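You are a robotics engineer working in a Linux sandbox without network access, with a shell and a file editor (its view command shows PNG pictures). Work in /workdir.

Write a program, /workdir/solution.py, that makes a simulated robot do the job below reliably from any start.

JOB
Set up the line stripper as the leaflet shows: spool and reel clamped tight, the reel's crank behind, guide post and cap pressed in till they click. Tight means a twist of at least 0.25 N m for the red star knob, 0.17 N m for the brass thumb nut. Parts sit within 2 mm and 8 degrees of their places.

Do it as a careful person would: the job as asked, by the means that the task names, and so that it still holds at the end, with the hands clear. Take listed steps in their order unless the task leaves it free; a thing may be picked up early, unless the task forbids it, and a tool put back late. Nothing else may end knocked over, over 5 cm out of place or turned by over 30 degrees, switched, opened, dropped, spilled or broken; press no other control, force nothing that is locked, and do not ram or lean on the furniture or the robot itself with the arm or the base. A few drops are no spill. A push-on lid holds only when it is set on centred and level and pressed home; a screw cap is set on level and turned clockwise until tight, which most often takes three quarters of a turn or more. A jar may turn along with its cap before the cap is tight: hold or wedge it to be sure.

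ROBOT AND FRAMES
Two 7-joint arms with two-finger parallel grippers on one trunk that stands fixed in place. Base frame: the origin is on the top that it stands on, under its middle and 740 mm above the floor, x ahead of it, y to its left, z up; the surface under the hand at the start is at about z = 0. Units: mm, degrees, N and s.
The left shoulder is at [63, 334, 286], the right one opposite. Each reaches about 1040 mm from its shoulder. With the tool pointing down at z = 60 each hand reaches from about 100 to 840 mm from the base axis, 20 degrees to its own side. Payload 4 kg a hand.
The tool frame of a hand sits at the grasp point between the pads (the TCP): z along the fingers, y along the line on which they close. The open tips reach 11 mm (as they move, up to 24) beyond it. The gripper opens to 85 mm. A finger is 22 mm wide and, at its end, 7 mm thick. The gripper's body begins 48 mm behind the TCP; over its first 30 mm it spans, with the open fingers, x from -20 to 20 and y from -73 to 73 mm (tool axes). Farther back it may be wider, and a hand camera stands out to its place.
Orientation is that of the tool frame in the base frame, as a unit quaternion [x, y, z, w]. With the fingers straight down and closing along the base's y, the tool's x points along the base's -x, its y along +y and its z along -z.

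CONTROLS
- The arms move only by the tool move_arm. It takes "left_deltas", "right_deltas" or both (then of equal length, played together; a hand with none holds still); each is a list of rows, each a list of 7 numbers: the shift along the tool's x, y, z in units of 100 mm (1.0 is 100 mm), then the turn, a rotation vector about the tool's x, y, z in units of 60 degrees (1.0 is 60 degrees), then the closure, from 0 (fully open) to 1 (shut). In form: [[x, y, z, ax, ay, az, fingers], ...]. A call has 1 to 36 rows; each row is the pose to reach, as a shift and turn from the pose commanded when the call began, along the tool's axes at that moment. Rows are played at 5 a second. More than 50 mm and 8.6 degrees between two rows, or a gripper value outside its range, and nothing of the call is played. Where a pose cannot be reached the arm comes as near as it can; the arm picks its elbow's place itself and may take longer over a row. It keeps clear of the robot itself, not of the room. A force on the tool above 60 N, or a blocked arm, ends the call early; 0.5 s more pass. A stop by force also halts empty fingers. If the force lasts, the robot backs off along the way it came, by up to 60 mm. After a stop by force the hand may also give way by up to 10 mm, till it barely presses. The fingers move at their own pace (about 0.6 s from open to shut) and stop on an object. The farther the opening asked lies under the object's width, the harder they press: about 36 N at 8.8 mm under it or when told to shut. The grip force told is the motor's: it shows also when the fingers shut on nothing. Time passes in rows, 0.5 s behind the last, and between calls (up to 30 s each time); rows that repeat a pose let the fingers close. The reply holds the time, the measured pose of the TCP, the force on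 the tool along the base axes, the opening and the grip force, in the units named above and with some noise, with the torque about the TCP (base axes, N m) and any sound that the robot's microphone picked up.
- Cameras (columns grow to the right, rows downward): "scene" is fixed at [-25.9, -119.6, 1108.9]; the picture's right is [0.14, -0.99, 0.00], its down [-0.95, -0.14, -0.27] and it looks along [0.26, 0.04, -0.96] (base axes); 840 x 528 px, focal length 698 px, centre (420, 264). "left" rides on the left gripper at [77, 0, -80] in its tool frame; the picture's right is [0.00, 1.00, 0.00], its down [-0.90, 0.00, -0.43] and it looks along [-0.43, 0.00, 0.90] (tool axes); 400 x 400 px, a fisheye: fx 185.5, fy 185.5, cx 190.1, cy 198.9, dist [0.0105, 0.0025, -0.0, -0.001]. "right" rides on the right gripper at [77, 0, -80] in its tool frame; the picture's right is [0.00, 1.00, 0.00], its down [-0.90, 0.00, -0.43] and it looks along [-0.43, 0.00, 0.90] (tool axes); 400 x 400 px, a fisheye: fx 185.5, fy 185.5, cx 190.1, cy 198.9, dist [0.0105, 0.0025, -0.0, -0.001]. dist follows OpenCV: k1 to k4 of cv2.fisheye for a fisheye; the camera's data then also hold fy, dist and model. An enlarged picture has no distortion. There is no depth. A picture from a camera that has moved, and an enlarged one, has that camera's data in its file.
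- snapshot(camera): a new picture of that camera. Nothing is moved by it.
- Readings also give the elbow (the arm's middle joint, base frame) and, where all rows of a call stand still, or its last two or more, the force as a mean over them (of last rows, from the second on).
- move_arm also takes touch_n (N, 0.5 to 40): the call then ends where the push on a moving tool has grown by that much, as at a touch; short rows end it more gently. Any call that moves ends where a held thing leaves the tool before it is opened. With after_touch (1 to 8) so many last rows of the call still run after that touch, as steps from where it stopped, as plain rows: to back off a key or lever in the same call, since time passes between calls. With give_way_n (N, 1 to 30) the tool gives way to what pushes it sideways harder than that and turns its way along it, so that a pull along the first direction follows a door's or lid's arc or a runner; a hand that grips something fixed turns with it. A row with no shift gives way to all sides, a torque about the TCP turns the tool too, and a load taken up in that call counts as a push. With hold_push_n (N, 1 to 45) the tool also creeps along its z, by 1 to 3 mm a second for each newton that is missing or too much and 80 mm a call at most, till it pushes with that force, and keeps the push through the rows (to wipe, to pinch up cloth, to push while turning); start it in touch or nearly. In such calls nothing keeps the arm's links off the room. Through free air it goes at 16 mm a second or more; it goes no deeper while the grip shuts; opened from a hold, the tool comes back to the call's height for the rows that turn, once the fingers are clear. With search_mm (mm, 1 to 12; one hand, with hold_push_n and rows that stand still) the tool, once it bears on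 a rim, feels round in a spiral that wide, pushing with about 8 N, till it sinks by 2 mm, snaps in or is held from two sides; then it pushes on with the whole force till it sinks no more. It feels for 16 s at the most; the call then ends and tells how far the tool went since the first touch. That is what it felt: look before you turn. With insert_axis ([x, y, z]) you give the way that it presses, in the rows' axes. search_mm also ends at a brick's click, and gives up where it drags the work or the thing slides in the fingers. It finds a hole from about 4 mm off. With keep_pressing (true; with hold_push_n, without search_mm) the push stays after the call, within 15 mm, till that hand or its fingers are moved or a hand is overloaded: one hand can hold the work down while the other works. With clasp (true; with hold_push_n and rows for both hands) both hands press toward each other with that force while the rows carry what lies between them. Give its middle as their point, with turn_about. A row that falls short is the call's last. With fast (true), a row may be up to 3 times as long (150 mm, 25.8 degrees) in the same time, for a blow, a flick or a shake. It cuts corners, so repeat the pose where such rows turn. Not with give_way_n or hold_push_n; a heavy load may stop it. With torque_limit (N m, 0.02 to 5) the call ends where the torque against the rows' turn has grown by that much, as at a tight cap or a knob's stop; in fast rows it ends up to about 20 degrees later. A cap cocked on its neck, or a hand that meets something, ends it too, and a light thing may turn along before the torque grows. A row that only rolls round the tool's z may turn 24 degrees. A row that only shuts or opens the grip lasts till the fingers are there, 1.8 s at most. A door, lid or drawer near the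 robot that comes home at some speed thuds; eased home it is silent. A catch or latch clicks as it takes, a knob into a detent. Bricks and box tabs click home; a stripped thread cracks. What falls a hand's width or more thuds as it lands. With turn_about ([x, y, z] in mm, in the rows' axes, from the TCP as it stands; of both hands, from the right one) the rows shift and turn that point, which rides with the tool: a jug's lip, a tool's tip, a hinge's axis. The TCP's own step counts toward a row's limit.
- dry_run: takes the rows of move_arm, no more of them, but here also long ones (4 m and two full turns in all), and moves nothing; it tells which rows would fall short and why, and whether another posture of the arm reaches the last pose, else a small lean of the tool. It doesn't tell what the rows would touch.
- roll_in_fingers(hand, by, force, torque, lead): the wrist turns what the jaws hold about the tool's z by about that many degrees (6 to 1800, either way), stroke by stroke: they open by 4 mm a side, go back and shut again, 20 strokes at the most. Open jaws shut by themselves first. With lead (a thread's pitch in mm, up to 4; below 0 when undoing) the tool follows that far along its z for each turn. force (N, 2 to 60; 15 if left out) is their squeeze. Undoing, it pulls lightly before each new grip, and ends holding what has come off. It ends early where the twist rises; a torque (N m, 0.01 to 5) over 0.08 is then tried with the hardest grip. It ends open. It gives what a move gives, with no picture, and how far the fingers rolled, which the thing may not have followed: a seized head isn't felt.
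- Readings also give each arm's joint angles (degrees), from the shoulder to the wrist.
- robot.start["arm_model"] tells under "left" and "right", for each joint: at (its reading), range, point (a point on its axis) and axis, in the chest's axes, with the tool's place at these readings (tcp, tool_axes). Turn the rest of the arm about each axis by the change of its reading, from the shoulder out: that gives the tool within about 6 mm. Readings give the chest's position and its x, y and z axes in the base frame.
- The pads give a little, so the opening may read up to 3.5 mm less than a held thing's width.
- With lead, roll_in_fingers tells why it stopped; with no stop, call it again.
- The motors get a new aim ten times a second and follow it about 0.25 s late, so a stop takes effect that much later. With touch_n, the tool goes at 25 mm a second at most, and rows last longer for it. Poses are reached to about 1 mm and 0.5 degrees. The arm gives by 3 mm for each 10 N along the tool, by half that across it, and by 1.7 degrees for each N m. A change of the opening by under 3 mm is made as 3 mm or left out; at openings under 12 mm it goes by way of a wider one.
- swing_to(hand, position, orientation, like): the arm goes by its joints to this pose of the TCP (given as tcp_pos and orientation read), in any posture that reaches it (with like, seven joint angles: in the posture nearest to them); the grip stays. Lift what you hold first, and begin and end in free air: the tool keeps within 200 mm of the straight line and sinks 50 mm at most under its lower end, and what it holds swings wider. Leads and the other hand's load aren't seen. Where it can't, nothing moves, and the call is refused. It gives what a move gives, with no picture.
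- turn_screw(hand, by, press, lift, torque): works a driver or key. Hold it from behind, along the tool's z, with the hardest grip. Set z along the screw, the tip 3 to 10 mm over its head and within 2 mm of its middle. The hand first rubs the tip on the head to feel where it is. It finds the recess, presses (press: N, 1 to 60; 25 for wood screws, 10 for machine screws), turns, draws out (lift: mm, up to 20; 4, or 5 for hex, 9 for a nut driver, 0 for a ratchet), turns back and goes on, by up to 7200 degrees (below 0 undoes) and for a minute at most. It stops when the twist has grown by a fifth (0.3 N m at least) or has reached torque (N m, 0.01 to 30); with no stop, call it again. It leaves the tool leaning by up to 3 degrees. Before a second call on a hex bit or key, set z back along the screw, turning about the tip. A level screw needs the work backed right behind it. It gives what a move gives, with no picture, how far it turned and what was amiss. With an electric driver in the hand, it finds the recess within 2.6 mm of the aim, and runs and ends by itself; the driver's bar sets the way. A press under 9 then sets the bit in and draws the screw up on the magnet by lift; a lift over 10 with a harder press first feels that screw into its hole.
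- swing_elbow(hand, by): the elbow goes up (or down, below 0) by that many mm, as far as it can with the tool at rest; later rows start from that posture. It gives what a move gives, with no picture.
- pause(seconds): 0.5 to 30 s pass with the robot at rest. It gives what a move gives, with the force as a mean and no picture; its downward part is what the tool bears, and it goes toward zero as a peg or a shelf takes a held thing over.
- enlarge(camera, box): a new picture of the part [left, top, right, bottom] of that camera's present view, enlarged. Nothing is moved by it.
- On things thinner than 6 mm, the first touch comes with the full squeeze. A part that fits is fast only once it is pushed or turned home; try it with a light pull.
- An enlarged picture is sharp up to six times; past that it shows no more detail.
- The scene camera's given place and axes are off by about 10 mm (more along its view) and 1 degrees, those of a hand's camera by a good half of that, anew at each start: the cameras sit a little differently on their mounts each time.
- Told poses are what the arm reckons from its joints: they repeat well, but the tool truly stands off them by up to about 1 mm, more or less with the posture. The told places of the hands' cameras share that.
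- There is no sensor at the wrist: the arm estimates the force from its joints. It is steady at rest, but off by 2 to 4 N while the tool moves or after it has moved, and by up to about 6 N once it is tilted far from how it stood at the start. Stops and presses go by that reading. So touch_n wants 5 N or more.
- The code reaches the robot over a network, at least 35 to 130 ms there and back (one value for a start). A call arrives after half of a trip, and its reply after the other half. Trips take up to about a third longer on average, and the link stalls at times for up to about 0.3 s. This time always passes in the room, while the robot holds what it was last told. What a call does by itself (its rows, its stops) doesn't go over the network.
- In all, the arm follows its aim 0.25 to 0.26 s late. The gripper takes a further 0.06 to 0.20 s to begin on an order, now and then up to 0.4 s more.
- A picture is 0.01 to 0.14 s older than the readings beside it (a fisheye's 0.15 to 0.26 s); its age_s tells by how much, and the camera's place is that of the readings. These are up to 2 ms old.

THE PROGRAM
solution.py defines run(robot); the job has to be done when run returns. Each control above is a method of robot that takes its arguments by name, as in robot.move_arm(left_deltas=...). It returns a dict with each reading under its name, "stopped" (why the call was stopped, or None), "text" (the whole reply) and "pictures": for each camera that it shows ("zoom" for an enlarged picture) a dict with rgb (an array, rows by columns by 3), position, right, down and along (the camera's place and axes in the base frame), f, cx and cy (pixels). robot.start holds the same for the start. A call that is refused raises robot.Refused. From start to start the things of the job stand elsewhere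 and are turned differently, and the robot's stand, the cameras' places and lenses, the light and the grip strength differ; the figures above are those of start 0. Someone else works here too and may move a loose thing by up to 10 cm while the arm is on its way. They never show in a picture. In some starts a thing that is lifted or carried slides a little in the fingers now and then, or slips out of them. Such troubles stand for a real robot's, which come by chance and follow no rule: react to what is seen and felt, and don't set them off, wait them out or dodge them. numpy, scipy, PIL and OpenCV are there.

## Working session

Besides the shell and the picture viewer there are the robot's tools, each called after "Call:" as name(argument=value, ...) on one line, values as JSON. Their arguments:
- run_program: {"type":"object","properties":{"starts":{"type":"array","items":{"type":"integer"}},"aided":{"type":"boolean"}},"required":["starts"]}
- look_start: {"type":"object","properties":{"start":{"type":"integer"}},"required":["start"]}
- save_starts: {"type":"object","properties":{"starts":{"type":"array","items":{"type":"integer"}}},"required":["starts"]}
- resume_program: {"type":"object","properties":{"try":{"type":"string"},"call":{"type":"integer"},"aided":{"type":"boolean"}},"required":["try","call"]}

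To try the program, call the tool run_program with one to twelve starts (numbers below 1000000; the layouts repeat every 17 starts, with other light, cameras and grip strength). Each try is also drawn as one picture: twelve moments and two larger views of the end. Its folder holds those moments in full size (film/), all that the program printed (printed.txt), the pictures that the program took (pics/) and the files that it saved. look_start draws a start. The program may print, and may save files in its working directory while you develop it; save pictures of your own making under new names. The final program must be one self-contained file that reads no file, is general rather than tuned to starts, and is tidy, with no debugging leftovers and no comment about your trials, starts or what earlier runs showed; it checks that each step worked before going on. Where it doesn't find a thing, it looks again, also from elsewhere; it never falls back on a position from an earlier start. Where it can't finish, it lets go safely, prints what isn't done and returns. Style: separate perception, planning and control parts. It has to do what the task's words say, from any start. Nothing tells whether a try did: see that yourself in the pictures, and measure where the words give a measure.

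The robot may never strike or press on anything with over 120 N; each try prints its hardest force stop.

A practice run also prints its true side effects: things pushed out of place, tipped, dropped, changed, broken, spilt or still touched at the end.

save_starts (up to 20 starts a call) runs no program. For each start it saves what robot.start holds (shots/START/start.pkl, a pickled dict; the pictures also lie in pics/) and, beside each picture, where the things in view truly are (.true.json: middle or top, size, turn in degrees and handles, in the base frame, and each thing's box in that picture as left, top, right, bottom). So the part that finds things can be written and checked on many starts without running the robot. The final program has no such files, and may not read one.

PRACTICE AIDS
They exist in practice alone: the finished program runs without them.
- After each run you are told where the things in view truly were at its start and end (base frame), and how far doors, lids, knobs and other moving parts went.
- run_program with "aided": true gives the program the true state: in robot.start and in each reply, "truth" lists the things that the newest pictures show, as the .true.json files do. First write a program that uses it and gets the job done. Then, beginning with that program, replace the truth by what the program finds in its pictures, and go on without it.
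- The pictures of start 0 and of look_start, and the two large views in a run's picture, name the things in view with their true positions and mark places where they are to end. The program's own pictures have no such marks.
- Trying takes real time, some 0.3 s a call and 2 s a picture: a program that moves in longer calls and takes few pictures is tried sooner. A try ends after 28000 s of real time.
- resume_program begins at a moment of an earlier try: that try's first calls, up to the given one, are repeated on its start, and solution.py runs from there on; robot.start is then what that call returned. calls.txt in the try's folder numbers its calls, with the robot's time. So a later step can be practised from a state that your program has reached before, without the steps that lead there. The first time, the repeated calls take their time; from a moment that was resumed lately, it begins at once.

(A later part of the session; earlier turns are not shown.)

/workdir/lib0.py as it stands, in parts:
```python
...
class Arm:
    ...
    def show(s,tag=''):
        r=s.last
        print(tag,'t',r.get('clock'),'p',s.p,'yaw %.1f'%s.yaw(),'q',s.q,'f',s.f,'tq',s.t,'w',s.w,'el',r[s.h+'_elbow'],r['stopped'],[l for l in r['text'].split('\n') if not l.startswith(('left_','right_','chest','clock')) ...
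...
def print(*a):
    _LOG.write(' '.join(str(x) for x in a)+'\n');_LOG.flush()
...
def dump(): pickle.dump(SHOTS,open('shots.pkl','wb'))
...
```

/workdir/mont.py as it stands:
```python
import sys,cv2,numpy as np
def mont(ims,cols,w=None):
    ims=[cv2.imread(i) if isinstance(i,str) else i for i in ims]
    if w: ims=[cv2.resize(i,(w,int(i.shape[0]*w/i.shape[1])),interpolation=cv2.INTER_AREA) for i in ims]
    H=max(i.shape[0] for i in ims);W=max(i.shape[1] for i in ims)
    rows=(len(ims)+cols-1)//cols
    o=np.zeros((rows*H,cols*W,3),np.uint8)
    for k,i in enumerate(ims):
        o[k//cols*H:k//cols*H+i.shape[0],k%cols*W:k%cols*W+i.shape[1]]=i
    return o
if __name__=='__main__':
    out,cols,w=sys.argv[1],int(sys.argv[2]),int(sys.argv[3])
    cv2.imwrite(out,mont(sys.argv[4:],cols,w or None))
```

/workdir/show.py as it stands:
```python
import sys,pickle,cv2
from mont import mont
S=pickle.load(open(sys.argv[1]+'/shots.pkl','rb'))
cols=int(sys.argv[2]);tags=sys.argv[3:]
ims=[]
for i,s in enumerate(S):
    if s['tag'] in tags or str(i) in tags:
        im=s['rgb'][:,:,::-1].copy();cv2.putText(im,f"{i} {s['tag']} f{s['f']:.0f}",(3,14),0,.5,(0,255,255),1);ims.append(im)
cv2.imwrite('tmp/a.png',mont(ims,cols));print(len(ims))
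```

View /workdir/tmp/a.png

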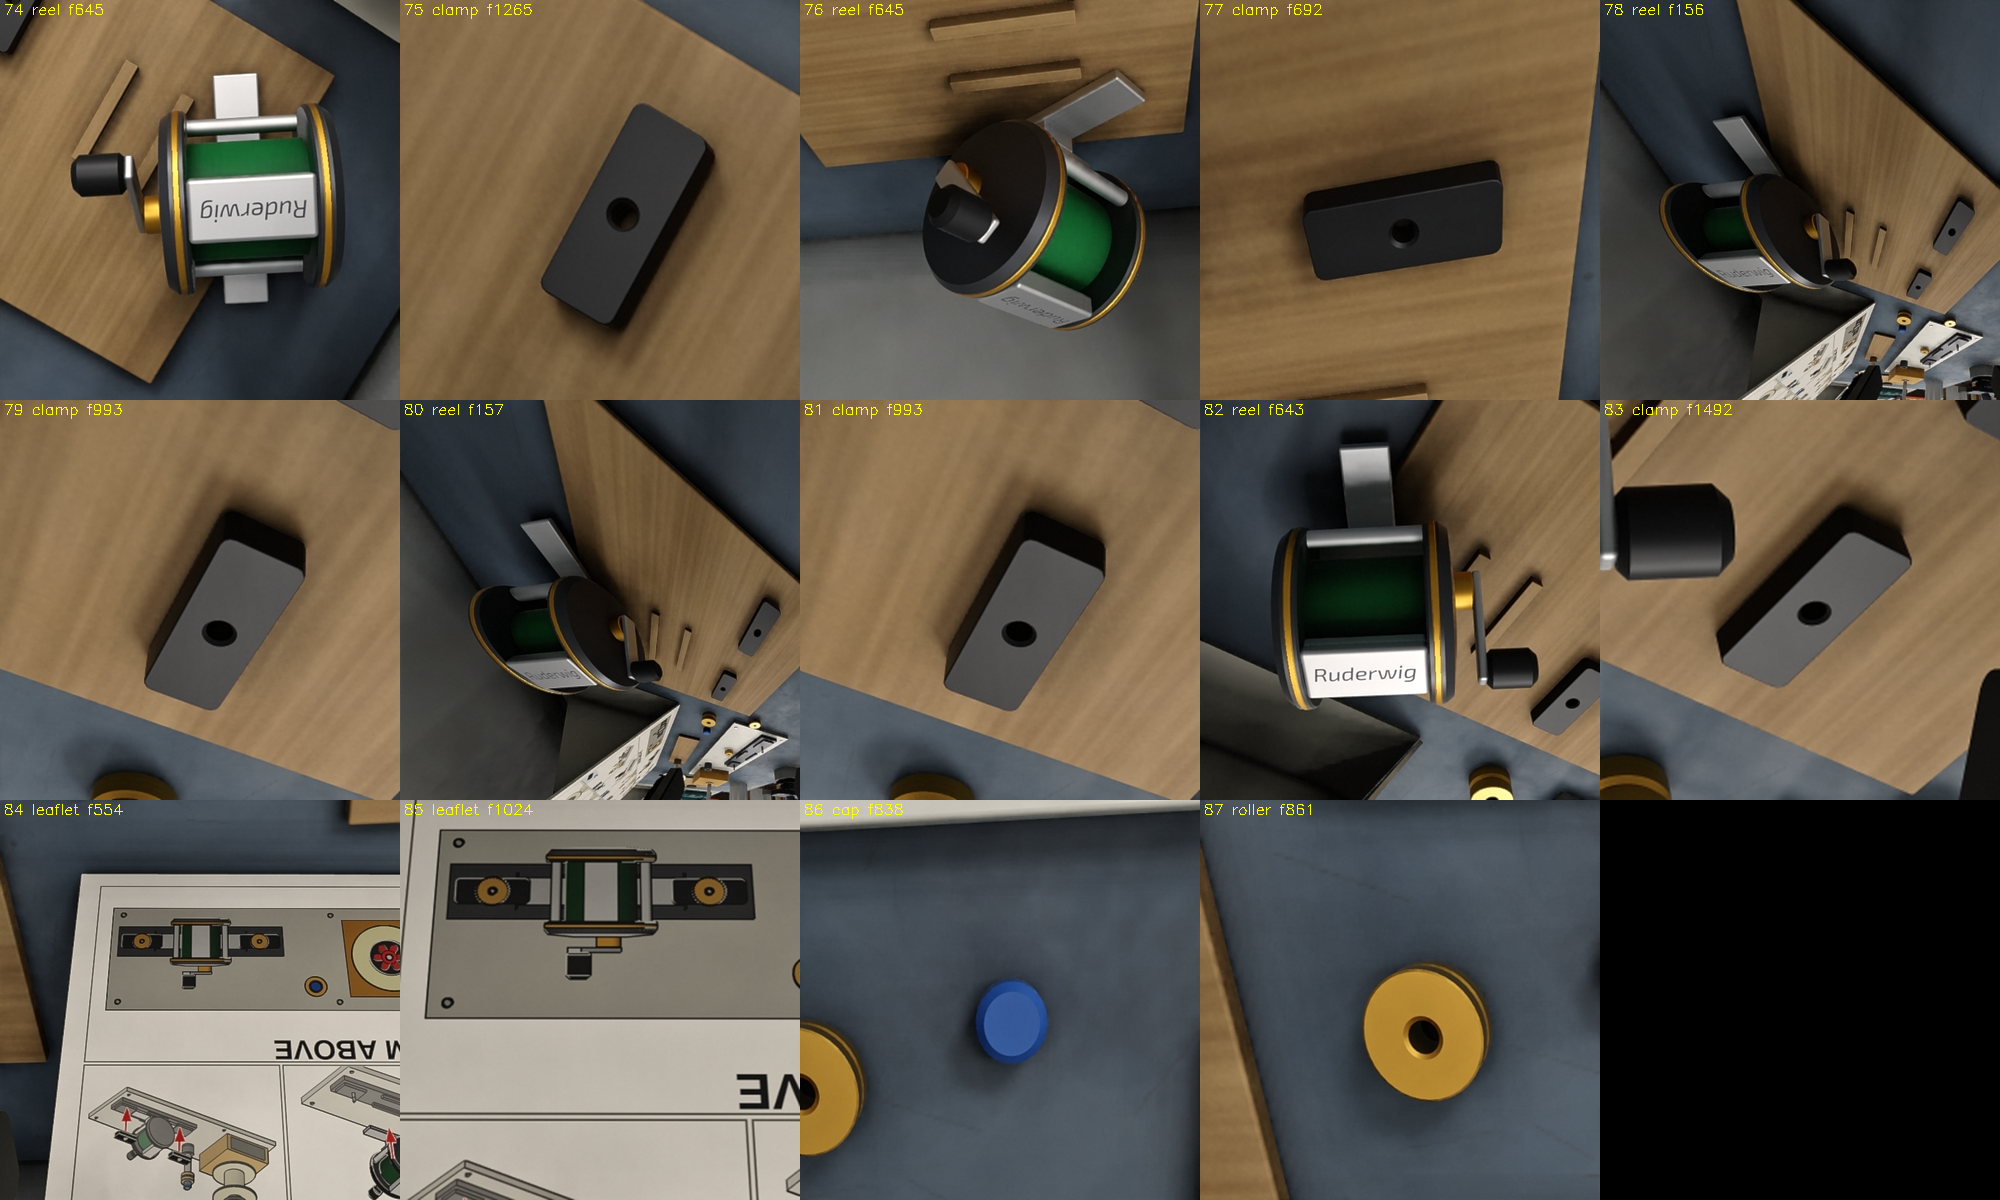

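```bash
cd /workdir; python3 show.py runs/004_start2 5 36 37 42 43 44 46 47 49 51 55 56 57 60 61 62 68 69 70 71 73
```

```text
20
```

View /workdir/tmp/a.png

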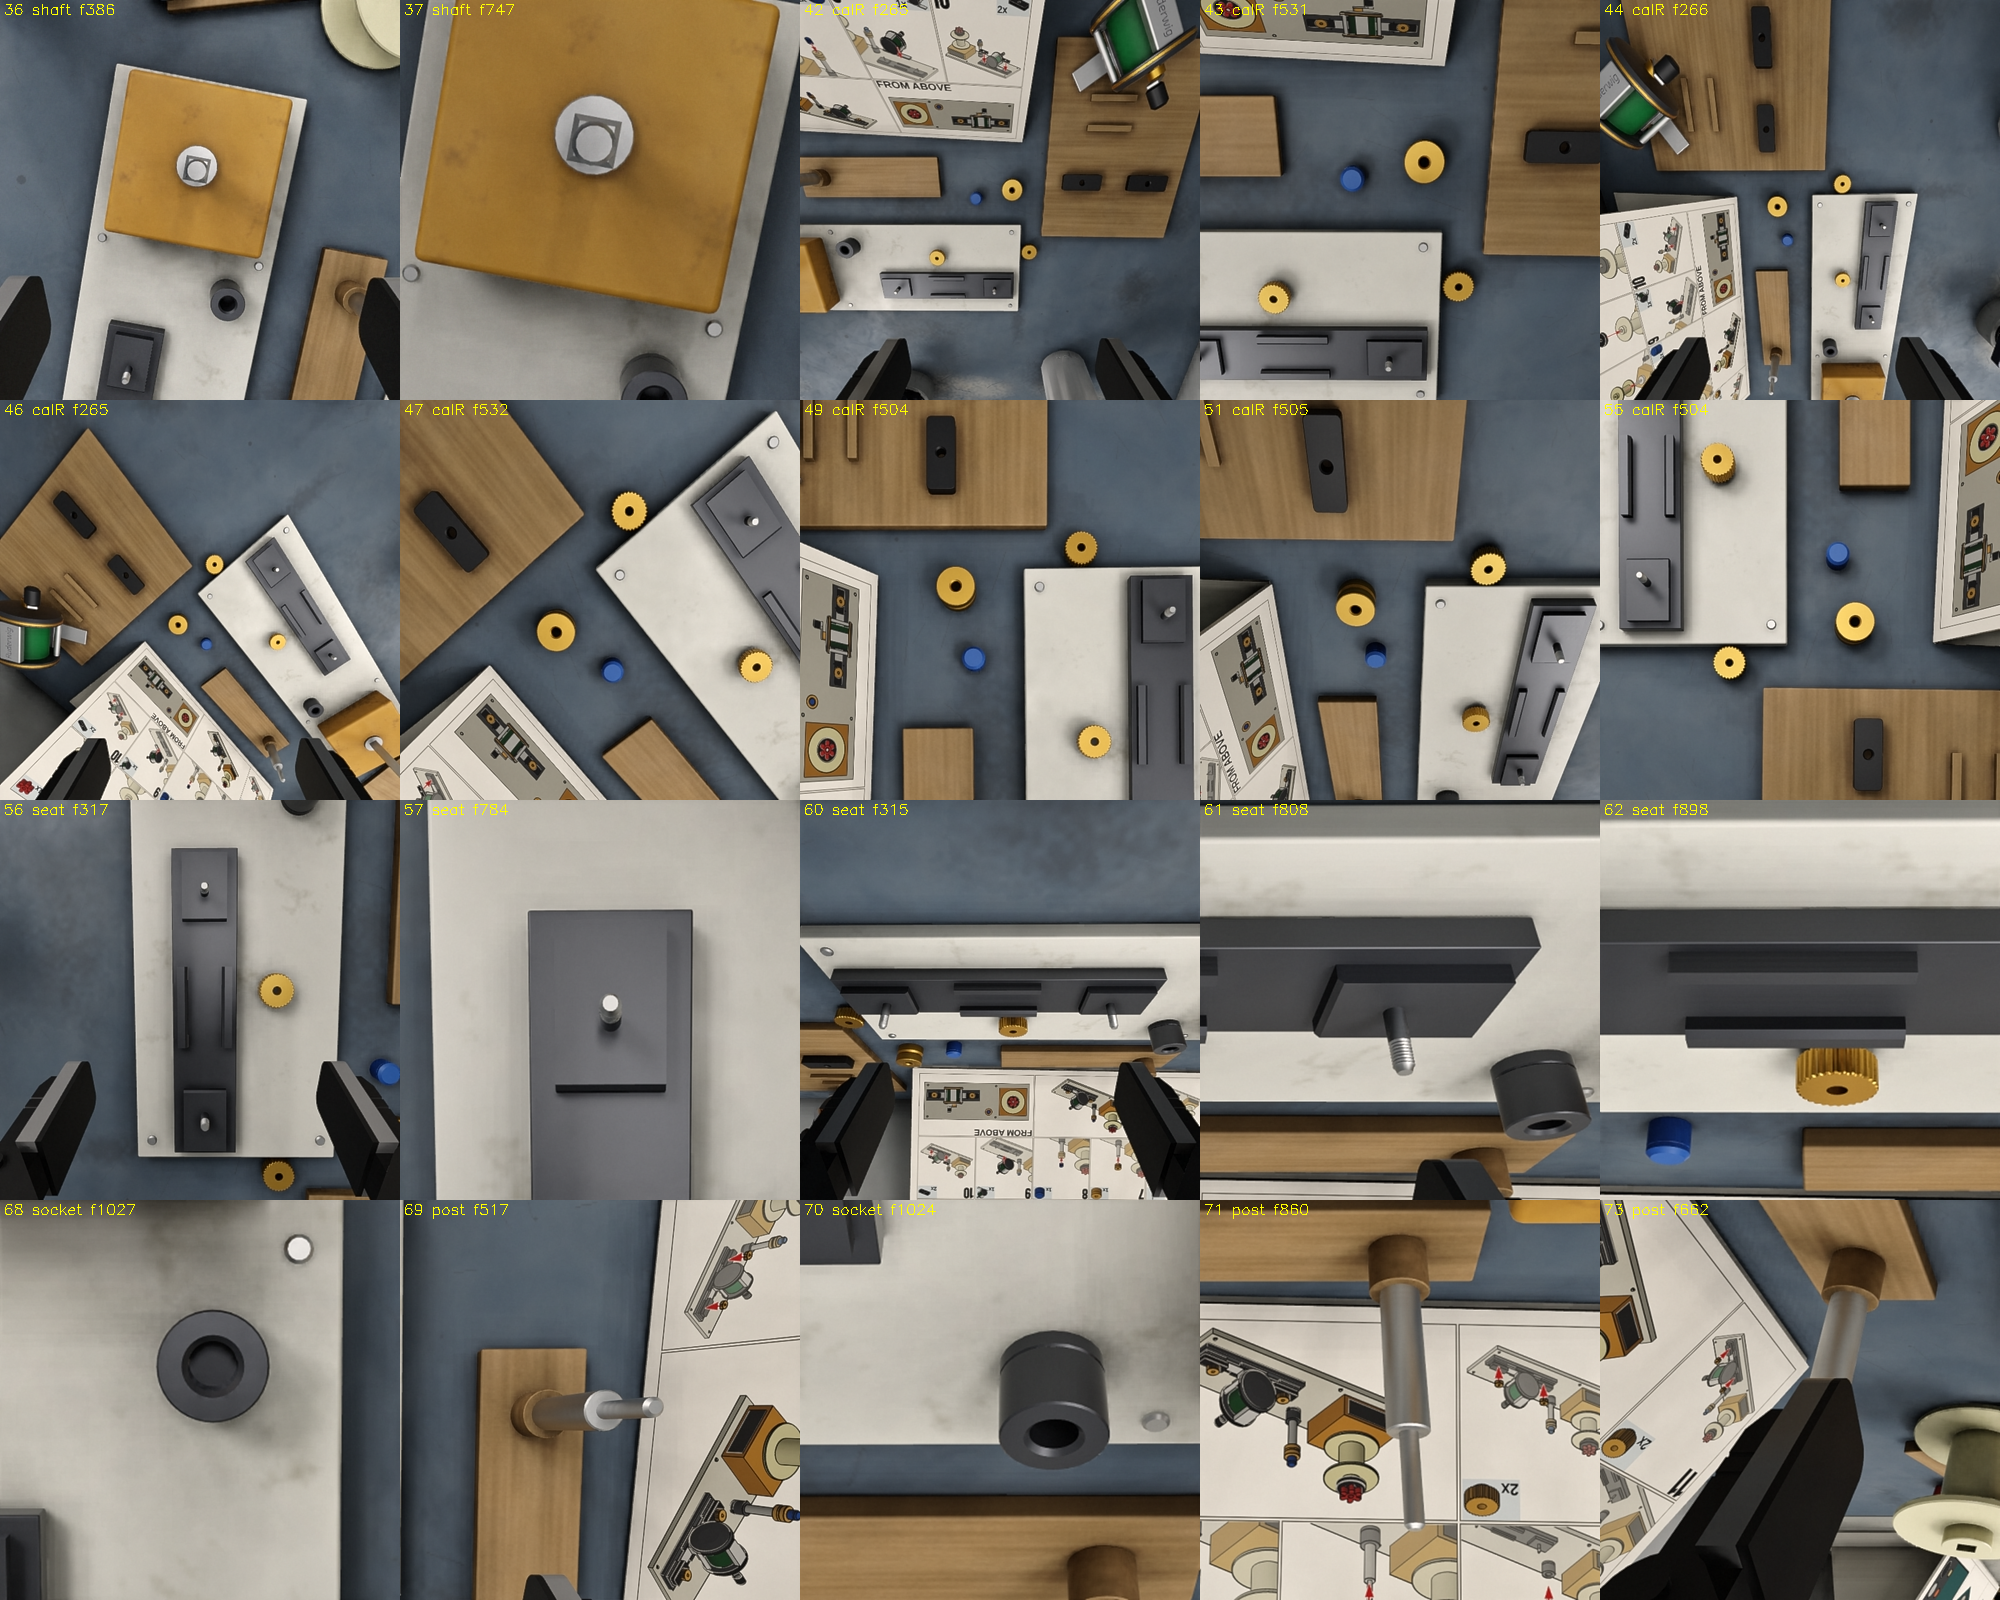

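```bash
cd /workdir; cat > cal0.py <<'EOF'
import pickle,cv2,numpy as np,sys,itertools
from scipy.spatial.transform import Rotation as Rot
from scipy.optimize import least_squares
np.set_printoptions(precision=2,suppress=True,linewidth=150)
def feats(s):
    g=cv2.cvtColor(s['rgb'],cv2.COLOR_RGB2GRAY)
    k,d=cv2.SIFT_create(contrastThreshold=0.015,enable_precise_upscale=True).detectAndCompute(g,None)
    uv=np.array([p.pt for p in k])
    r=np.c_[(uv[:,0]+.5-s['cx'])/s['f'],(uv[:,1]+.5-s['cy'])/s['f'],np.ones(len(uv))]
    return r/np.linalg.norm(r,axis=1)[:,None],d
def camR(s):
    R=np.array([s['right'],s['down'],s['along']]).T
    return Rot.from_matrix(R).as_matrix()
def pairs(S):
    F=[feats(s) for s in S];M=[]
    bf=cv2.BFMatcher()
    for i,j in itertools.combinations(range(len(S)),2):
        for m,n in bf.knnMatch(F[i][1],F[j][1],k=2):
            if m.distance<.7*n.distance: M.append((i,j,*F[i][0][m.queryIdx],*F[j][0][m.trainIdx]))
    return np.array(M)
def calib(S):
    M=pairs(S);i=M[:,0].astype(int);j=M[:,1].astype(int)
    C=np.array([s['position'] for s in S]);R=np.array([camR(s) for s in S]);f=np.array([s['f'] for s in S])
    same=(np.linalg.norm(C[i]-C[j],axis=1)<1)
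    d=(M[:,2:4]/M[:,4:5]-M[:,5:7]/M[:,7:8])[same]/(1/f[i]-1/f[j])[same][:,None]
    print('pixel offset',np.median(d,0),same.sum())
    def res(x,full=False):
        dR=Rot.from_rotvec(x[3:],degrees=True).as_matrix();c=C+R@x[:3];Q=R@dR
        a=np.einsum('nij,nj->ni',Q[i],M[:,2:5]);b=np.einsum('nij,nj->ni',Q[j],M[:,5:8])
        n=np.cross(a,b);s=np.linalg.norm(n,axis=1)+1e-9;t=c[j]-c[i]
        e=(t*n).sum(1)/s
        la=(np.cross(t,b)*n).sum(1)/s**2
        return (e,la,c[i]+a*la[:,None]) if full else e
    e,la,P=res(np.zeros(6),True)
    ok=~same&(abs(e)<25)&(la>170)&(la<900)
    x=np.zeros(6)
    for sc in (5,2,.7,.4):
        o=least_squares(lambda x:res(x)[ok],x,loss='cauchy',f_scale=sc);x=o.x
    e,la,P=res(x,True);inl=ok&(abs(e)<1.5)
    print(len(M),ok.sum(),inl.sum(),'x',x,'mad',np.median(abs(e[ok])),'sd',np.sqrt(np.diag(np.linalg.inv(o.jac.T@o.jac)))*.5)
    z=P[inl,2];print(np.histogram(z,np.arange(-6,17,1))[0])
    return x
if __name__=='__main__':
    S=pickle.load(open(sys.argv[1]+'/shots.pkl','rb'))
    X={}
    for h,t in (('left','calL'),('right','calR')):
        calib([s for s in S if s['tag']==t])
        X[h]=calib([s for s in S if s['h']==h])
    for s in S:
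        x=X[s['h']];R=camR(s);s['C']=s['position']+R@x[:3];s['R']=R@Rot.from_rotvec(x[3:],degrees=True).as_matrix()
    pickle.dump(S,open(sys.argv[1]+'/shots_c.pkl','wb'))
    for s in S[::10]: print(s['h'],s['tR'].T@(s['position']-s['tp']),Rot.from_matrix(s['tR'].T@camR(s)).as_rotvec(degrees=True))
EOF
time python3 cal0.py runs/004_start2
```

```text
pixel offset [0.24 0.18] 595
6314 4797 3539 x [-0.97 -3.99 29.9  -0.16 -0.01 -0.37] mad 0.6082478574475316 sd [0.15 0.55 1.92 0.03 0.04 0.1 ]
[  8  21  15  15  27  21  28  36  32  39  69 100 168 251 382 568 382 236 160 111  80  61]
pixel offset [0.25 0.25] 892
10723 5751 3865 x [-1.05  1.07 11.21 -0.21 -0.04 -0.26] mad 0.7097160492576343 sd [0.11 0.19 0.28 0.02 0.02 0.03]
[ 15  11  15  22  25  19  36  30  41  35  49  76 154 186 341 583 519 256 187 120  95  97]
pixel offset [0.13 0.22] 661
7224 5609 4467 x [-1.42 -2.17  2.5   0.15 -0.63  0.31] mad 0.4476479988700493 sd [0.13 0.36 1.39 0.02 0.03 0.07]
[  8   6  13  14  27  30  37  37  30  34  40  54  67  74 123 256 208 197 148  97  86  61]
pixel offset [0.22 0.2 ] 1201
16399 8477 6489 x [-1.7  -0.35 -5.42  0.09 -0.55  0.13] mad 0.46091133990590183 sd [0.06 0.07 0.1  0.01 0.01 0.01]
[  6   7  11  20  35  25  38  34  36  33  54  56  66  83 122 257 382 312 261 120 118  85]
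left [ 76.33  -1.64 -80.15] [-19.97 -20.12  88.35]
left [ 76.23  -1.45 -79.99] [-19.98 -19.99  88.45]
left [ 76.26  -1.61 -79.98] [-20.03 -19.94  88.33]
left [ 76.29  -1.45 -80.19] [-20.04 -19.97  88.41]
right [ 76.48   1.48 -79.52] [-20.01 -20.01  88.32]
right [ 76.16   0.87 -79.36] [-19.92 -19.94  88.35]
right [ 75.82   1.29 -79.62] [-19.91 -20.1   88.31]
right [ 76.11   1.19 -79.44] [-19.94 -20.03  88.37]
right [ 75.73   1.32 -79.31] [-19.88 -19.9   88.4 ]
real	0m6.811s
user	0m10.622s
sys	0m0.681s
```

```bash
cd /workdir; sed -i 's/uv\[:,0\]+.5/uv[:,0]+.25/; s/uv\[:,1\]+.5/uv[:,1]+.25/' cal0.py; cat > cal1.py <<'EOF'
from cal0 import *
def calib(S,usef,perpose,M):
    i=M[:,0].astype(int);j=M[:,1].astype(int)
    C=np.array([s['position'] for s in S]);R=np.array([camR(s) for s in S]);f=np.array([s['f'] for s in S])
    pid=np.r_[0,np.cumsum(np.linalg.norm(np.diff(C,axis=0),axis=1)>1)];NP=pid.max()+1
    same=pid[i]==pid[j]
    def res(x,sel=slice(None),full=False):
        X=x[:6]+(x[8:].reshape(-1,6)[pid] if len(x)>8 else np.zeros((len(S),6)))
        c=C+np.einsum('nij,nj->ni',R,X[:,:3]);Q=R@Rot.from_rotvec(X[:,3:],degrees=True).as_matrix()
        def ray(r):
            th=np.arccos(r[:,2]);th2=th*(1+x[6]/100+x[7]/100*th**2)
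            return np.c_[r[:,:2]*(np.sin(th2)/np.sin(th))[:,None],np.cos(th2)]
        I,J=i[sel],j[sel]
        a=np.einsum('nij,nj->ni',Q[I],ray(M[sel,2:5]));b=np.einsum('nij,nj->ni',Q[J],ray(M[sel,5:8]))
        n=np.cross(a,b);s=np.linalg.norm(n,axis=1)+1e-9;t=c[J]-c[I]
        e=(t*n).sum(1)/s
        la=(np.cross(t,b)*n).sum(1)/s**2;lb=(np.cross(t,a)*n).sum(1)/s**2
        if full: return e,la,c[I]+a*la[:,None],s
        return e/np.hypot(la/f[I],lb/f[J])
    x=np.zeros(8)
    e,la,P,s=res(x,full=True)
    ok=~same&(abs(e)<25)&(la>170)&(la<900)&(s>.15)
    def pri(x): return np.r_[x[6:8]*(0.01 if usef else 1e4), (x[8:].reshape(-1,6)*[1,1,1,10,10,10]).ravel()*.5]
    def solve(x,sc):
        def F(x):
            r=res(x,ok);return np.r_[np.sign(r)*sc*np.sqrt(np.log1p((r/sc)**2)),pri(x)]
        return least_squares(F,x,max_nfev=25).x
    for sc in (5,2,.7,.4): x=solve(x,sc)
    if perpose:
        ok&=abs(res(x))<4
        x=solve(np.r_[x,np.zeros(6*NP)],.4);print('per pose sd',x[8:].reshape(-1,6).std(0))
    e=res(x);_,la,P,s=res(x,full=True);inl=ok&(abs(e)<1.)
    print(ok.sum(),inl.sum(),'x',x[:8],'mad %.2f'%np.median(abs(e[inl])))
    z=P[inl&(s>.3),2];print(np.histogram(z,np.arange(-6,17,1))[0])
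    return x,pid
S=pickle.load(open(sys.argv[1]+'/shots.pkl','rb'))
for h in ('left','right'):
    T=[s for s in S if s['h']==h];M=pairs(T)
    calib(T,0,0,M);calib(T,1,0,M);calib(T,1,1,M);x,pid=calib(T,0,1,M)
    for s,k in zip(T,pid):
        X=x[:6]+x[8:].reshape(-1,6)[k];R=camR(s);s['C']=s['position']+R@X[:3];s['R']=R@Rot.from_rotvec(X[3:],degrees=True).as_matrix()
pickle.dump(S,open(sys.argv[1]+'/shots_c.pkl','wb'))
EOF
time python3 cal1.py runs/004_start2
```

```text
4789 3213 x [-1.25  1.21 10.7  -0.25  0.02 -0.23 -0.   -0.  ] mad 0.25
[  5   4   3   1   4   4  14  12  10   8  16  25  75  93 187 409 364 143  80  38  30  13]
4789 4789 x [   1462.37   49431.11 -238335.23      11.7       -0.43       0.83     -99.88       0.  ] mad 0.00
[ 41  45  49  39  51  49  75  75  81  59  81 106 141 143 124 139 122 148 127  87  62  70]
per pose sd [0.   0.   0.   0.01 0.01 0.  ]
4789 4789 x [   2133.42   53559.69 -254970.7       11.87      -0.38      -0.84     -99.98       0.  ] mad 0.00
[4 4 7 5 4 3 2 9 6 2 2 5 4 2 6 3 5 6 6 0 4 3]
per pose sd [0.41 0.32 0.28 0.03 0.04 0.03]
3967 3250 x [-1.07  1.28 11.77 -0.22 -0.02 -0.26 -0.    0.  ] mad 0.21
[  1   7   2   1   4   5  15  11   9   9   8  23  50  76 159 386 430 161  90  54  28  23]
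7212 5521 x [-1.67 -0.49 -5.4   0.04 -0.51  0.12 -0.   -0.  ] mad 0.20
[  4   6   4   7  19  14  28  17  20  21  20  27  38  45  80 199 304 207 170  70  58  41]
7212 5523 x [-1.67 -0.45 -6.26  0.05 -0.51  0.12 -0.24  0.  ] mad 0.20
[  5   5   4   9  17  18  26  18  19  20  17  31  36  49  87 198 307 218 156  63  55  48]
per pose sd [0.26 0.23 0.32 0.02 0.04 0.03]
6376 5557 x [-1.19 -0.15 -7.64  0.09 -0.59  0.22 -0.61 -0.05] mad 0.15
[  4   7   4   6  17  13  27  22  22  15  25  26  36  46  76 196 289 240 157  75  63  45]
per pose sd [0.25 0.24 0.29 0.02 0.04 0.03]
6376 5548 x [-1.19 -0.31 -5.64  0.07 -0.58  0.22 -0.   -0.  ] mad 0.15
[  4   8   4   6  17  17  24  18  24  18  21  27  34  46  80 219 289 234 145  70  63  45]/workdir/cal1.py:19: RuntimeWarning: invalid value encountered in divide
  return e/np.hypot(la/f[I],lb/f[J])

real	0m42.567s
user	1m9.102s
sys	0m0.671s
```

```bash
cd /workdir
cat > ortho.py <<'EOF'
import pickle,cv2,numpy as np
from mont import mont
def proj(s,P):
    d=(np.asarray(P,float)-s['C'])@s['R'];return d[...,:2]/np.maximum(d[...,2:],1e-3)*s['f']+[s['cx']-.25,s['cy']-.25]
def ortho(s,o,u,v,ur,vr,sc,grid=10,gam=.7):
    a=np.arange(ur[0],ur[1],1/sc);b=np.arange(vr[1],vr[0],-1/sc)
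    P=np.array(o,float)+a[None,:,None]*np.array(u,float)+b[:,None,None]*np.array(v,float)
    m=proj(s,P).astype('f4');im=cv2.remap(s['rgb'][:,:,::-1].copy(),m[...,0],m[...,1],cv2.INTER_CUBIC)
    im=(255*(im/255.)**gam).astype('u1');ov=im.copy()
    for g in np.arange(np.ceil(ur[0]/grid)*grid,ur[1],grid):
        x=int(round((g-ur[0])*sc));cv2.line(ov,(x,0),(x,9999),(0,0,255),1)
    for g in np.arange(np.ceil(vr[0]/grid)*grid,vr[1],grid):
        y=int(round((vr[1]-g)*sc));cv2.line(ov,(0,y),(9999,y),(0,0,255),1)
    im=cv2.addWeighted(im,.7,ov,.3,0);st=grid*(1 if grid*sc>35 else 2)
    for g in np.arange(np.ceil(ur[0]/st)*st,ur[1],st): cv2.putText(im,'%d'%g,(int((g-ur[0])*sc),10),0,.35,(0,255,255),1)
    for g in np.arange(np.ceil(vr[0]/st)*st,vr[1],st): cv2.putText(im,'%d'%g,(0,int((vr[1]-g)*sc)),0,.35,(0,255,255),1)
    return im
def ray(s,u,v):
    d=s['R']@np.array([(u+.25-s['cx'])/s['f'],(v+.25-s['cy'])/s['f'],1]);return d/np.linalg.norm(d)
def onz(s,u,v,z):
    d=ray(s,u,v);return s['C']+d*(z-s['C'][2])/d[2]
def side(s,o,ur,vr,sc,**k):
    d=np.array(o,float)-s['C'];d[2]=0;d/=np.linalg.norm(d)
    return ortho(s,o,[d[1],-d[0],0],[0,0,1],ur,vr,sc,**k)
def top(s,z,xr,yr,sc,**k): return ortho(s,[0,0,z],[1,0,0],[0,1,0],xr,yr,sc,**k)
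np.set_printoptions(precision=1,suppress=True,linewidth=150)
EOF
python3 show.py runs/004_start2 5 18 19 20 21 22 24 25 27 29 33
```

```text
10
```

View /workdir/tmp/a.png

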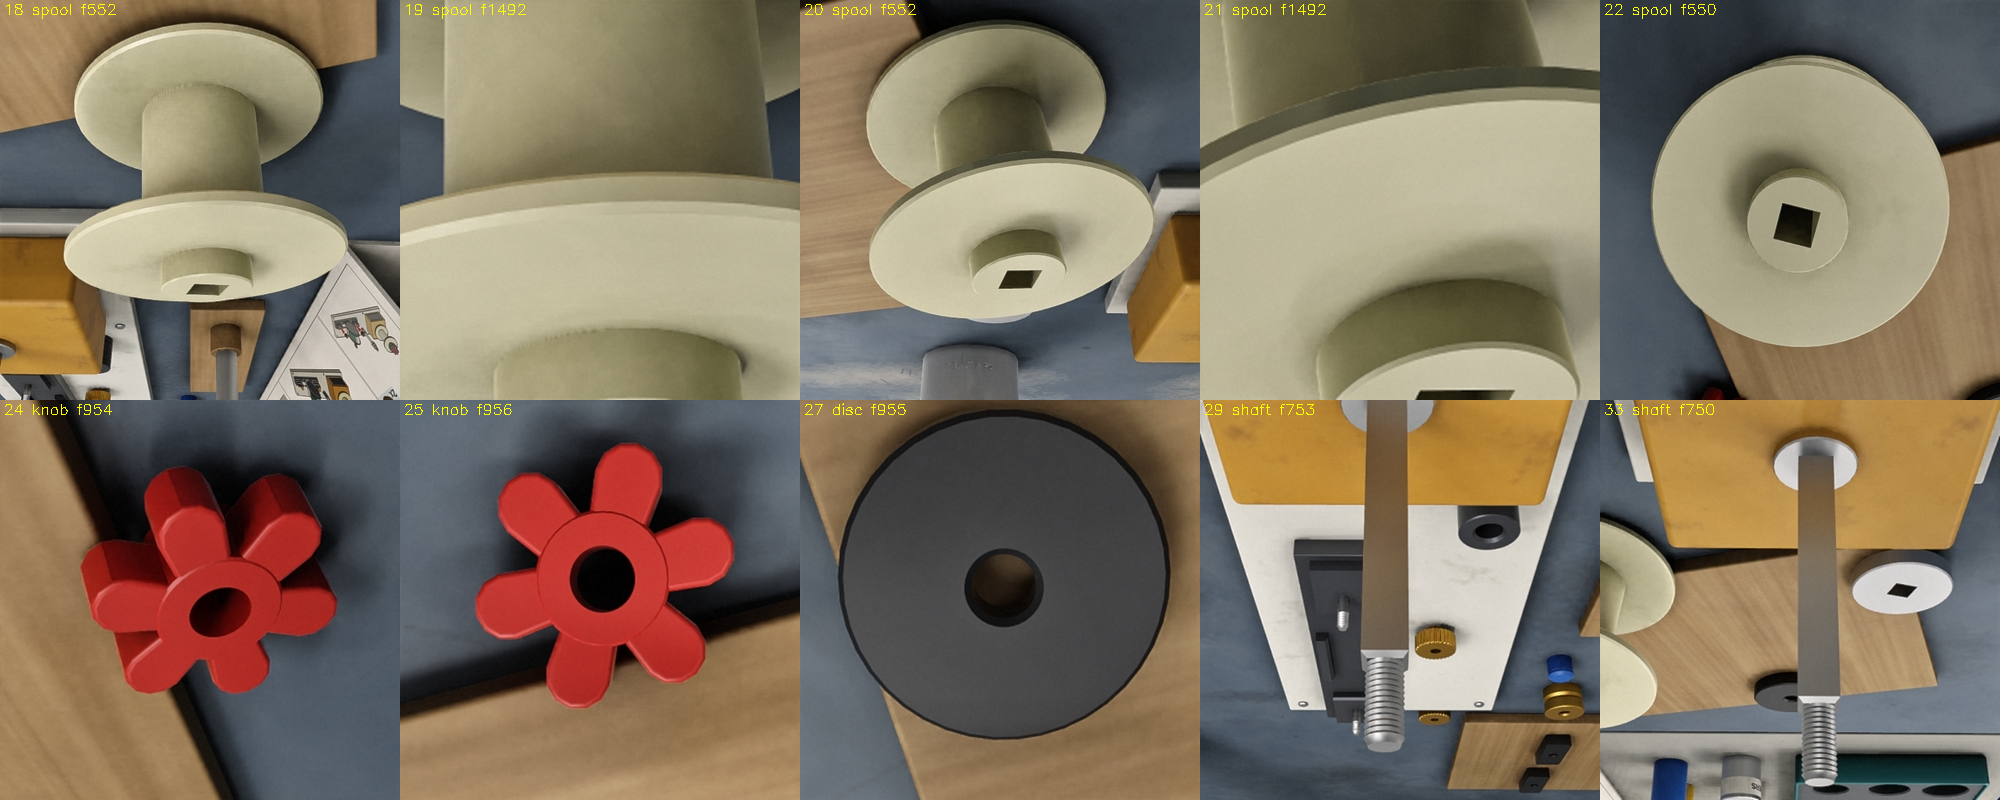

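```bash
cd /workdir; cat > m.py <<'EOF'
from ortho import *
S=pickle.load(open('runs/004_start2/shots_c.pkl','rb'))
def tri(*obs):
    A=np.zeros((3,3));b=np.zeros(3)
    for i,u,v in obs:
        d=ray(S[i],u,v);M=np.eye(3)-np.outer(d,d);A+=M;b+=M@S[i]['C']
    return np.linalg.solve(A,b)
sh=tri((29,185,345),(33,220,381),(37,194,143));print('shaft',sh)
print('collar',tri((33,216,66),(37,194,135)))
so=tri((68,213,166),(70,254,235));print('socket',so)
s1=tri((57,210,203),(61,205,271));print('stud1',s1)
s2=tri((56,205,327),(60,83,226));print('stud2',s2)
ims=[top(S[42],12,(190,390),(-260,240),1.6,grid=20),top(S[56],22,(220,300),(-240,20),3.),side(S[33],[*sh[:2],0],(-20,20),(50,210),5),side(S[71],[435,70,0],(-20,20),(0,130),6),side(S[70],[*so[:2],0],(-20,20),(0,60),8,grid=5),side(S[61],[*s1[:2],0],(-15,15),(10,70),8,grid=5)]
H=max(i.shape[0] for i in ims)
cv2.imwrite('tmp/a.png',np.hstack([np.pad(i,((0,H-i.shape[0]),(0,4),(0,0))) for i in ims]))
EOF
python3 m.py
```

```text
shaft [284.9 155.2 171.3]
collar [284.7 154.8  61.2]
socket [330.6  50.4  35. ]
stud1 [260.1 -22.5  46.9]
stud2 [ 260.5 -186.7   45.7]
```

View /workdir/tmp/a.png

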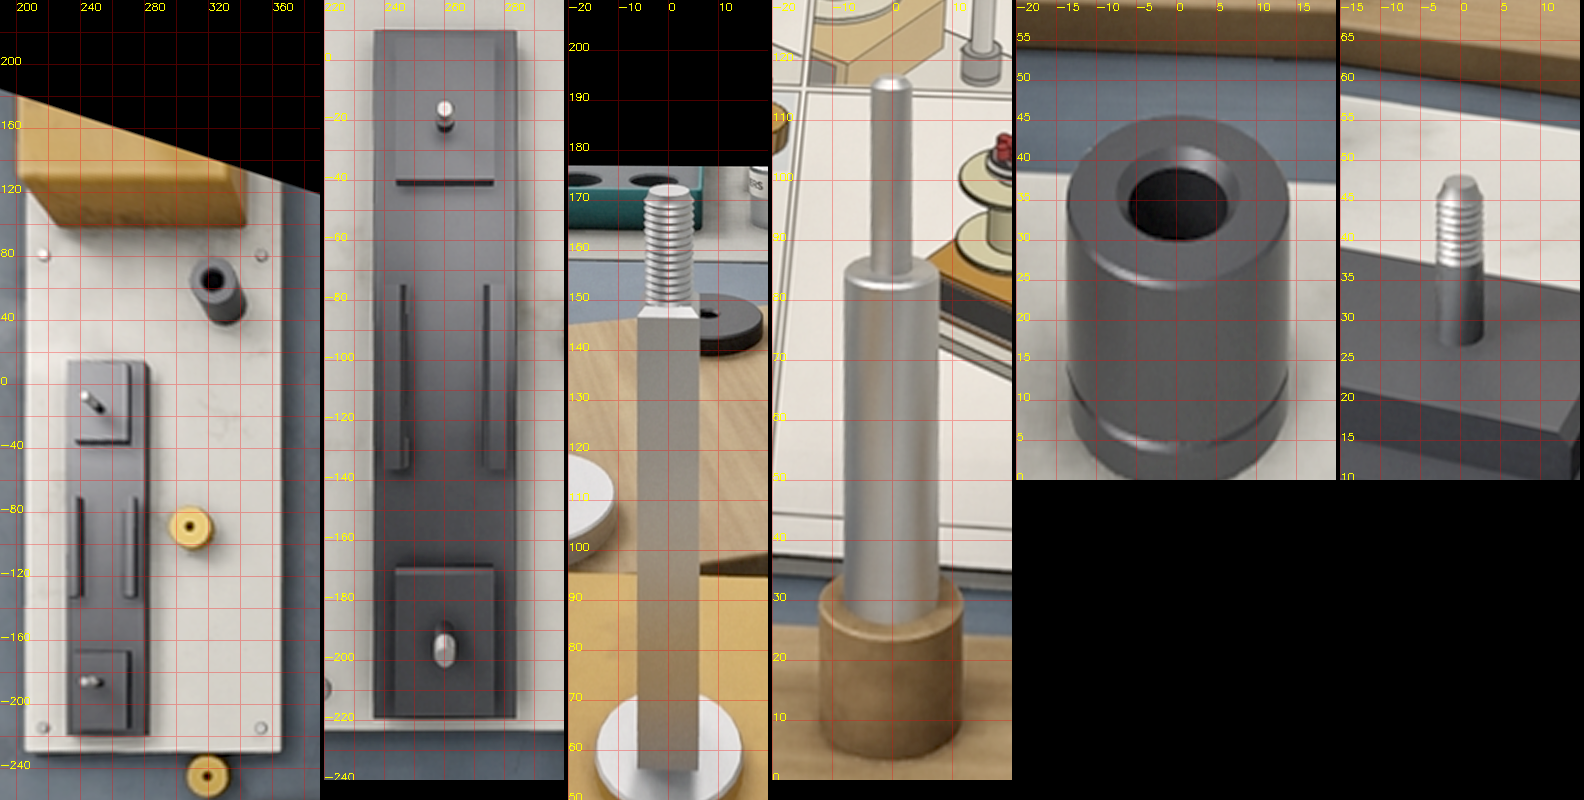

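```bash
cd /workdir; cat > m.py <<'EOF'
from ortho import *
S=pickle.load(open('runs/004_start2/shots_c.pkl','rb'))
def tri(*obs):
    A=np.zeros((3,3));b=np.zeros(3)
    for i,u,v in obs:
        d=ray(S[i],u,v);M=np.eye(3)-np.outer(d,d);A+=M;b+=M@S[i]['C']
    return np.linalg.solve(A,b)
a=np.radians(123);u=np.array([np.cos(a),np.sin(a),0]);v=np.array([-np.sin(a),np.cos(a),0]);z=np.array([0,0,1.]);o=np.array([568,-356,10.])
L=lambda p:np.array([u,v,z])@(p-o)
print('cams',[L(S[i]['C']) for i in (74,76,82)])
print('bar',L(tri((74,191,179),(82,226,692))),L(tri((74,317,173),(82,105,698))),L(tri((74,191,241),(82,226,648))),L(tri((74,315,236),(82,104,655))))
print('foot',L(tri((74,214,75),(76,345,96))),L(tri((74,256,73),(76,320,74))),L(tri((74,225,303),(82,188,447))),L(tri((74,267,302),(82,141,448))))
print('hub',tri((22,197,225),(20,219,279),(18,207,289)))
ims=[ortho(S[74],o+z*58,u,v,(-70,70),(-65,65),4),ortho(S[74],o+z*6,u,v,(-70,70),(-65,65),4),ortho(S[76],o+v*14,-u,z,(-70,70),(-10,120),4),side(S[18],[412,307,0],(-60,60),(-20,110),4)]
H=max(i.shape[0] for i in ims)
cv2.imwrite('tmp/a.png',np.hstack([np.pad(i,((0,H-i.shape[0]),(0,4),(0,0))) for i in ims]))
print('motor',[onz(S[36],*p,58) for p in ((128,70),(293,98),(263,258),(104,230))],[onz(S[36],*p,12) for p in ((117,64),(307,99))],tri((33,68,147),(36,293,98)),tri((33,356,148),(36,128,70)))
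print('knob',[onz(S[25],*p,19) for p in ((202,178),(236,43),(333,147),(168,307),(77,208),(170,178),(235,178),(138,178),(268,178),(197,75),(261,88))])
print('disc',[onz(S[27],*p,20) for p in ((164,187),(244,187),(43,180),(366,180),(39,178),(370,178))])
print('spool',[onz(S[22],*p,87.5) for p in ((182,203),(220,213),(211,247),(174,238),(147,222),(248,222))])
print('roller',[onz(S[87],*p,20) for p in ((203,237),(243,237),(164,232),(285,238))],'cap',[onz(S[86],*p,15) for p in ((184,224),(240,224))])
print('clamp',[onz(S[75],*p,20) for p in ((206,214),(240,214))],'nut',[onz(S[62],*p,26) for p in ((227,290),(249,290),(197,288),(279,288))])
EOF
python3 m.py
```

```text
cams [array([ 29.3,  -1.4, 352. ]), array([180.7, 193.6, 201.3]), array([-176.8,    9.7,  297. ])]
bar [ 22.2   2.9 234.6] [ 21.5 -24.1 235.3] [  9.9   3.7 229.2] [  9.2 -23.7 230.1]
foot [66.6 -9.2 17.8] [ 59.1 -26.2 -10.5] [-13.6  -3.9 187.2] [-14.1 -16.1 187.3]
hub [414.5 301.   88. ]
motor [array([225.1, 212. ,  58. ]), array([342.9, 214.3,  58. ]), array([345.2,  97.4,  58. ]), array([226.7,  96.5,  58. ])] [array([205.8, 223.7,  12. ]), array([364.1, 224.6,  12. ])] [344.2 214.8  55.3] [224.7 212.1  56.9]
knob [array([459.6, 471.3,  19. ]), array([480.4, 466.3,  19. ]), array([464.8, 450.4,  19. ]), array([437.3, 476.9,  19. ]), array([454.5, 491.7,  19. ]), array([459.6, 476.4,  19. ]), array([459.7, 465.9,  19. ]), array([459.6, 481.6,  19. ]), array([459.7, 460.6,  19. ]), array([475.7, 472.2,  19. ]), array([473.8, 462.2,  19. ])]
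disc [array([292.3, 474. ,  20. ]), array([292.4, 460.7,  20. ]), array([293.4, 494.2,  20. ]), array([293.6, 440.4,  20. ]), array([293.8, 494.9,  20. ]), array([294. , 439.7,  20. ])]
spool [array([419.4, 292.9,  87.5]), array([407. , 296.5,  87.5]), array([409.7, 309.3,  87.5]), array([422.1, 305.9,  87.5]), array([430.9, 299.9,  87.5]), array([397.7, 299.8,  87.5])]
roller [array([ 417.9, -219.2,   20. ]), array([ 418.4, -209.2,   20. ]), array([ 416.4, -228.7,   20. ]), array([ 419.1, -198.8,   20. ])] cap [array([ 405.3, -166.3,   15. ]), array([ 406. , -152.3,   15. ])]
clamp [array([ 424.6, -318.9,   20. ]), array([ 432.4, -314.5,   20. ])] nut [array([313.5, -95.4,  26. ]), array([313.5, -88.6,  26. ]), array([ 312. , -104.7,   26. ]), array([312. , -79.3,  26. ])]
```

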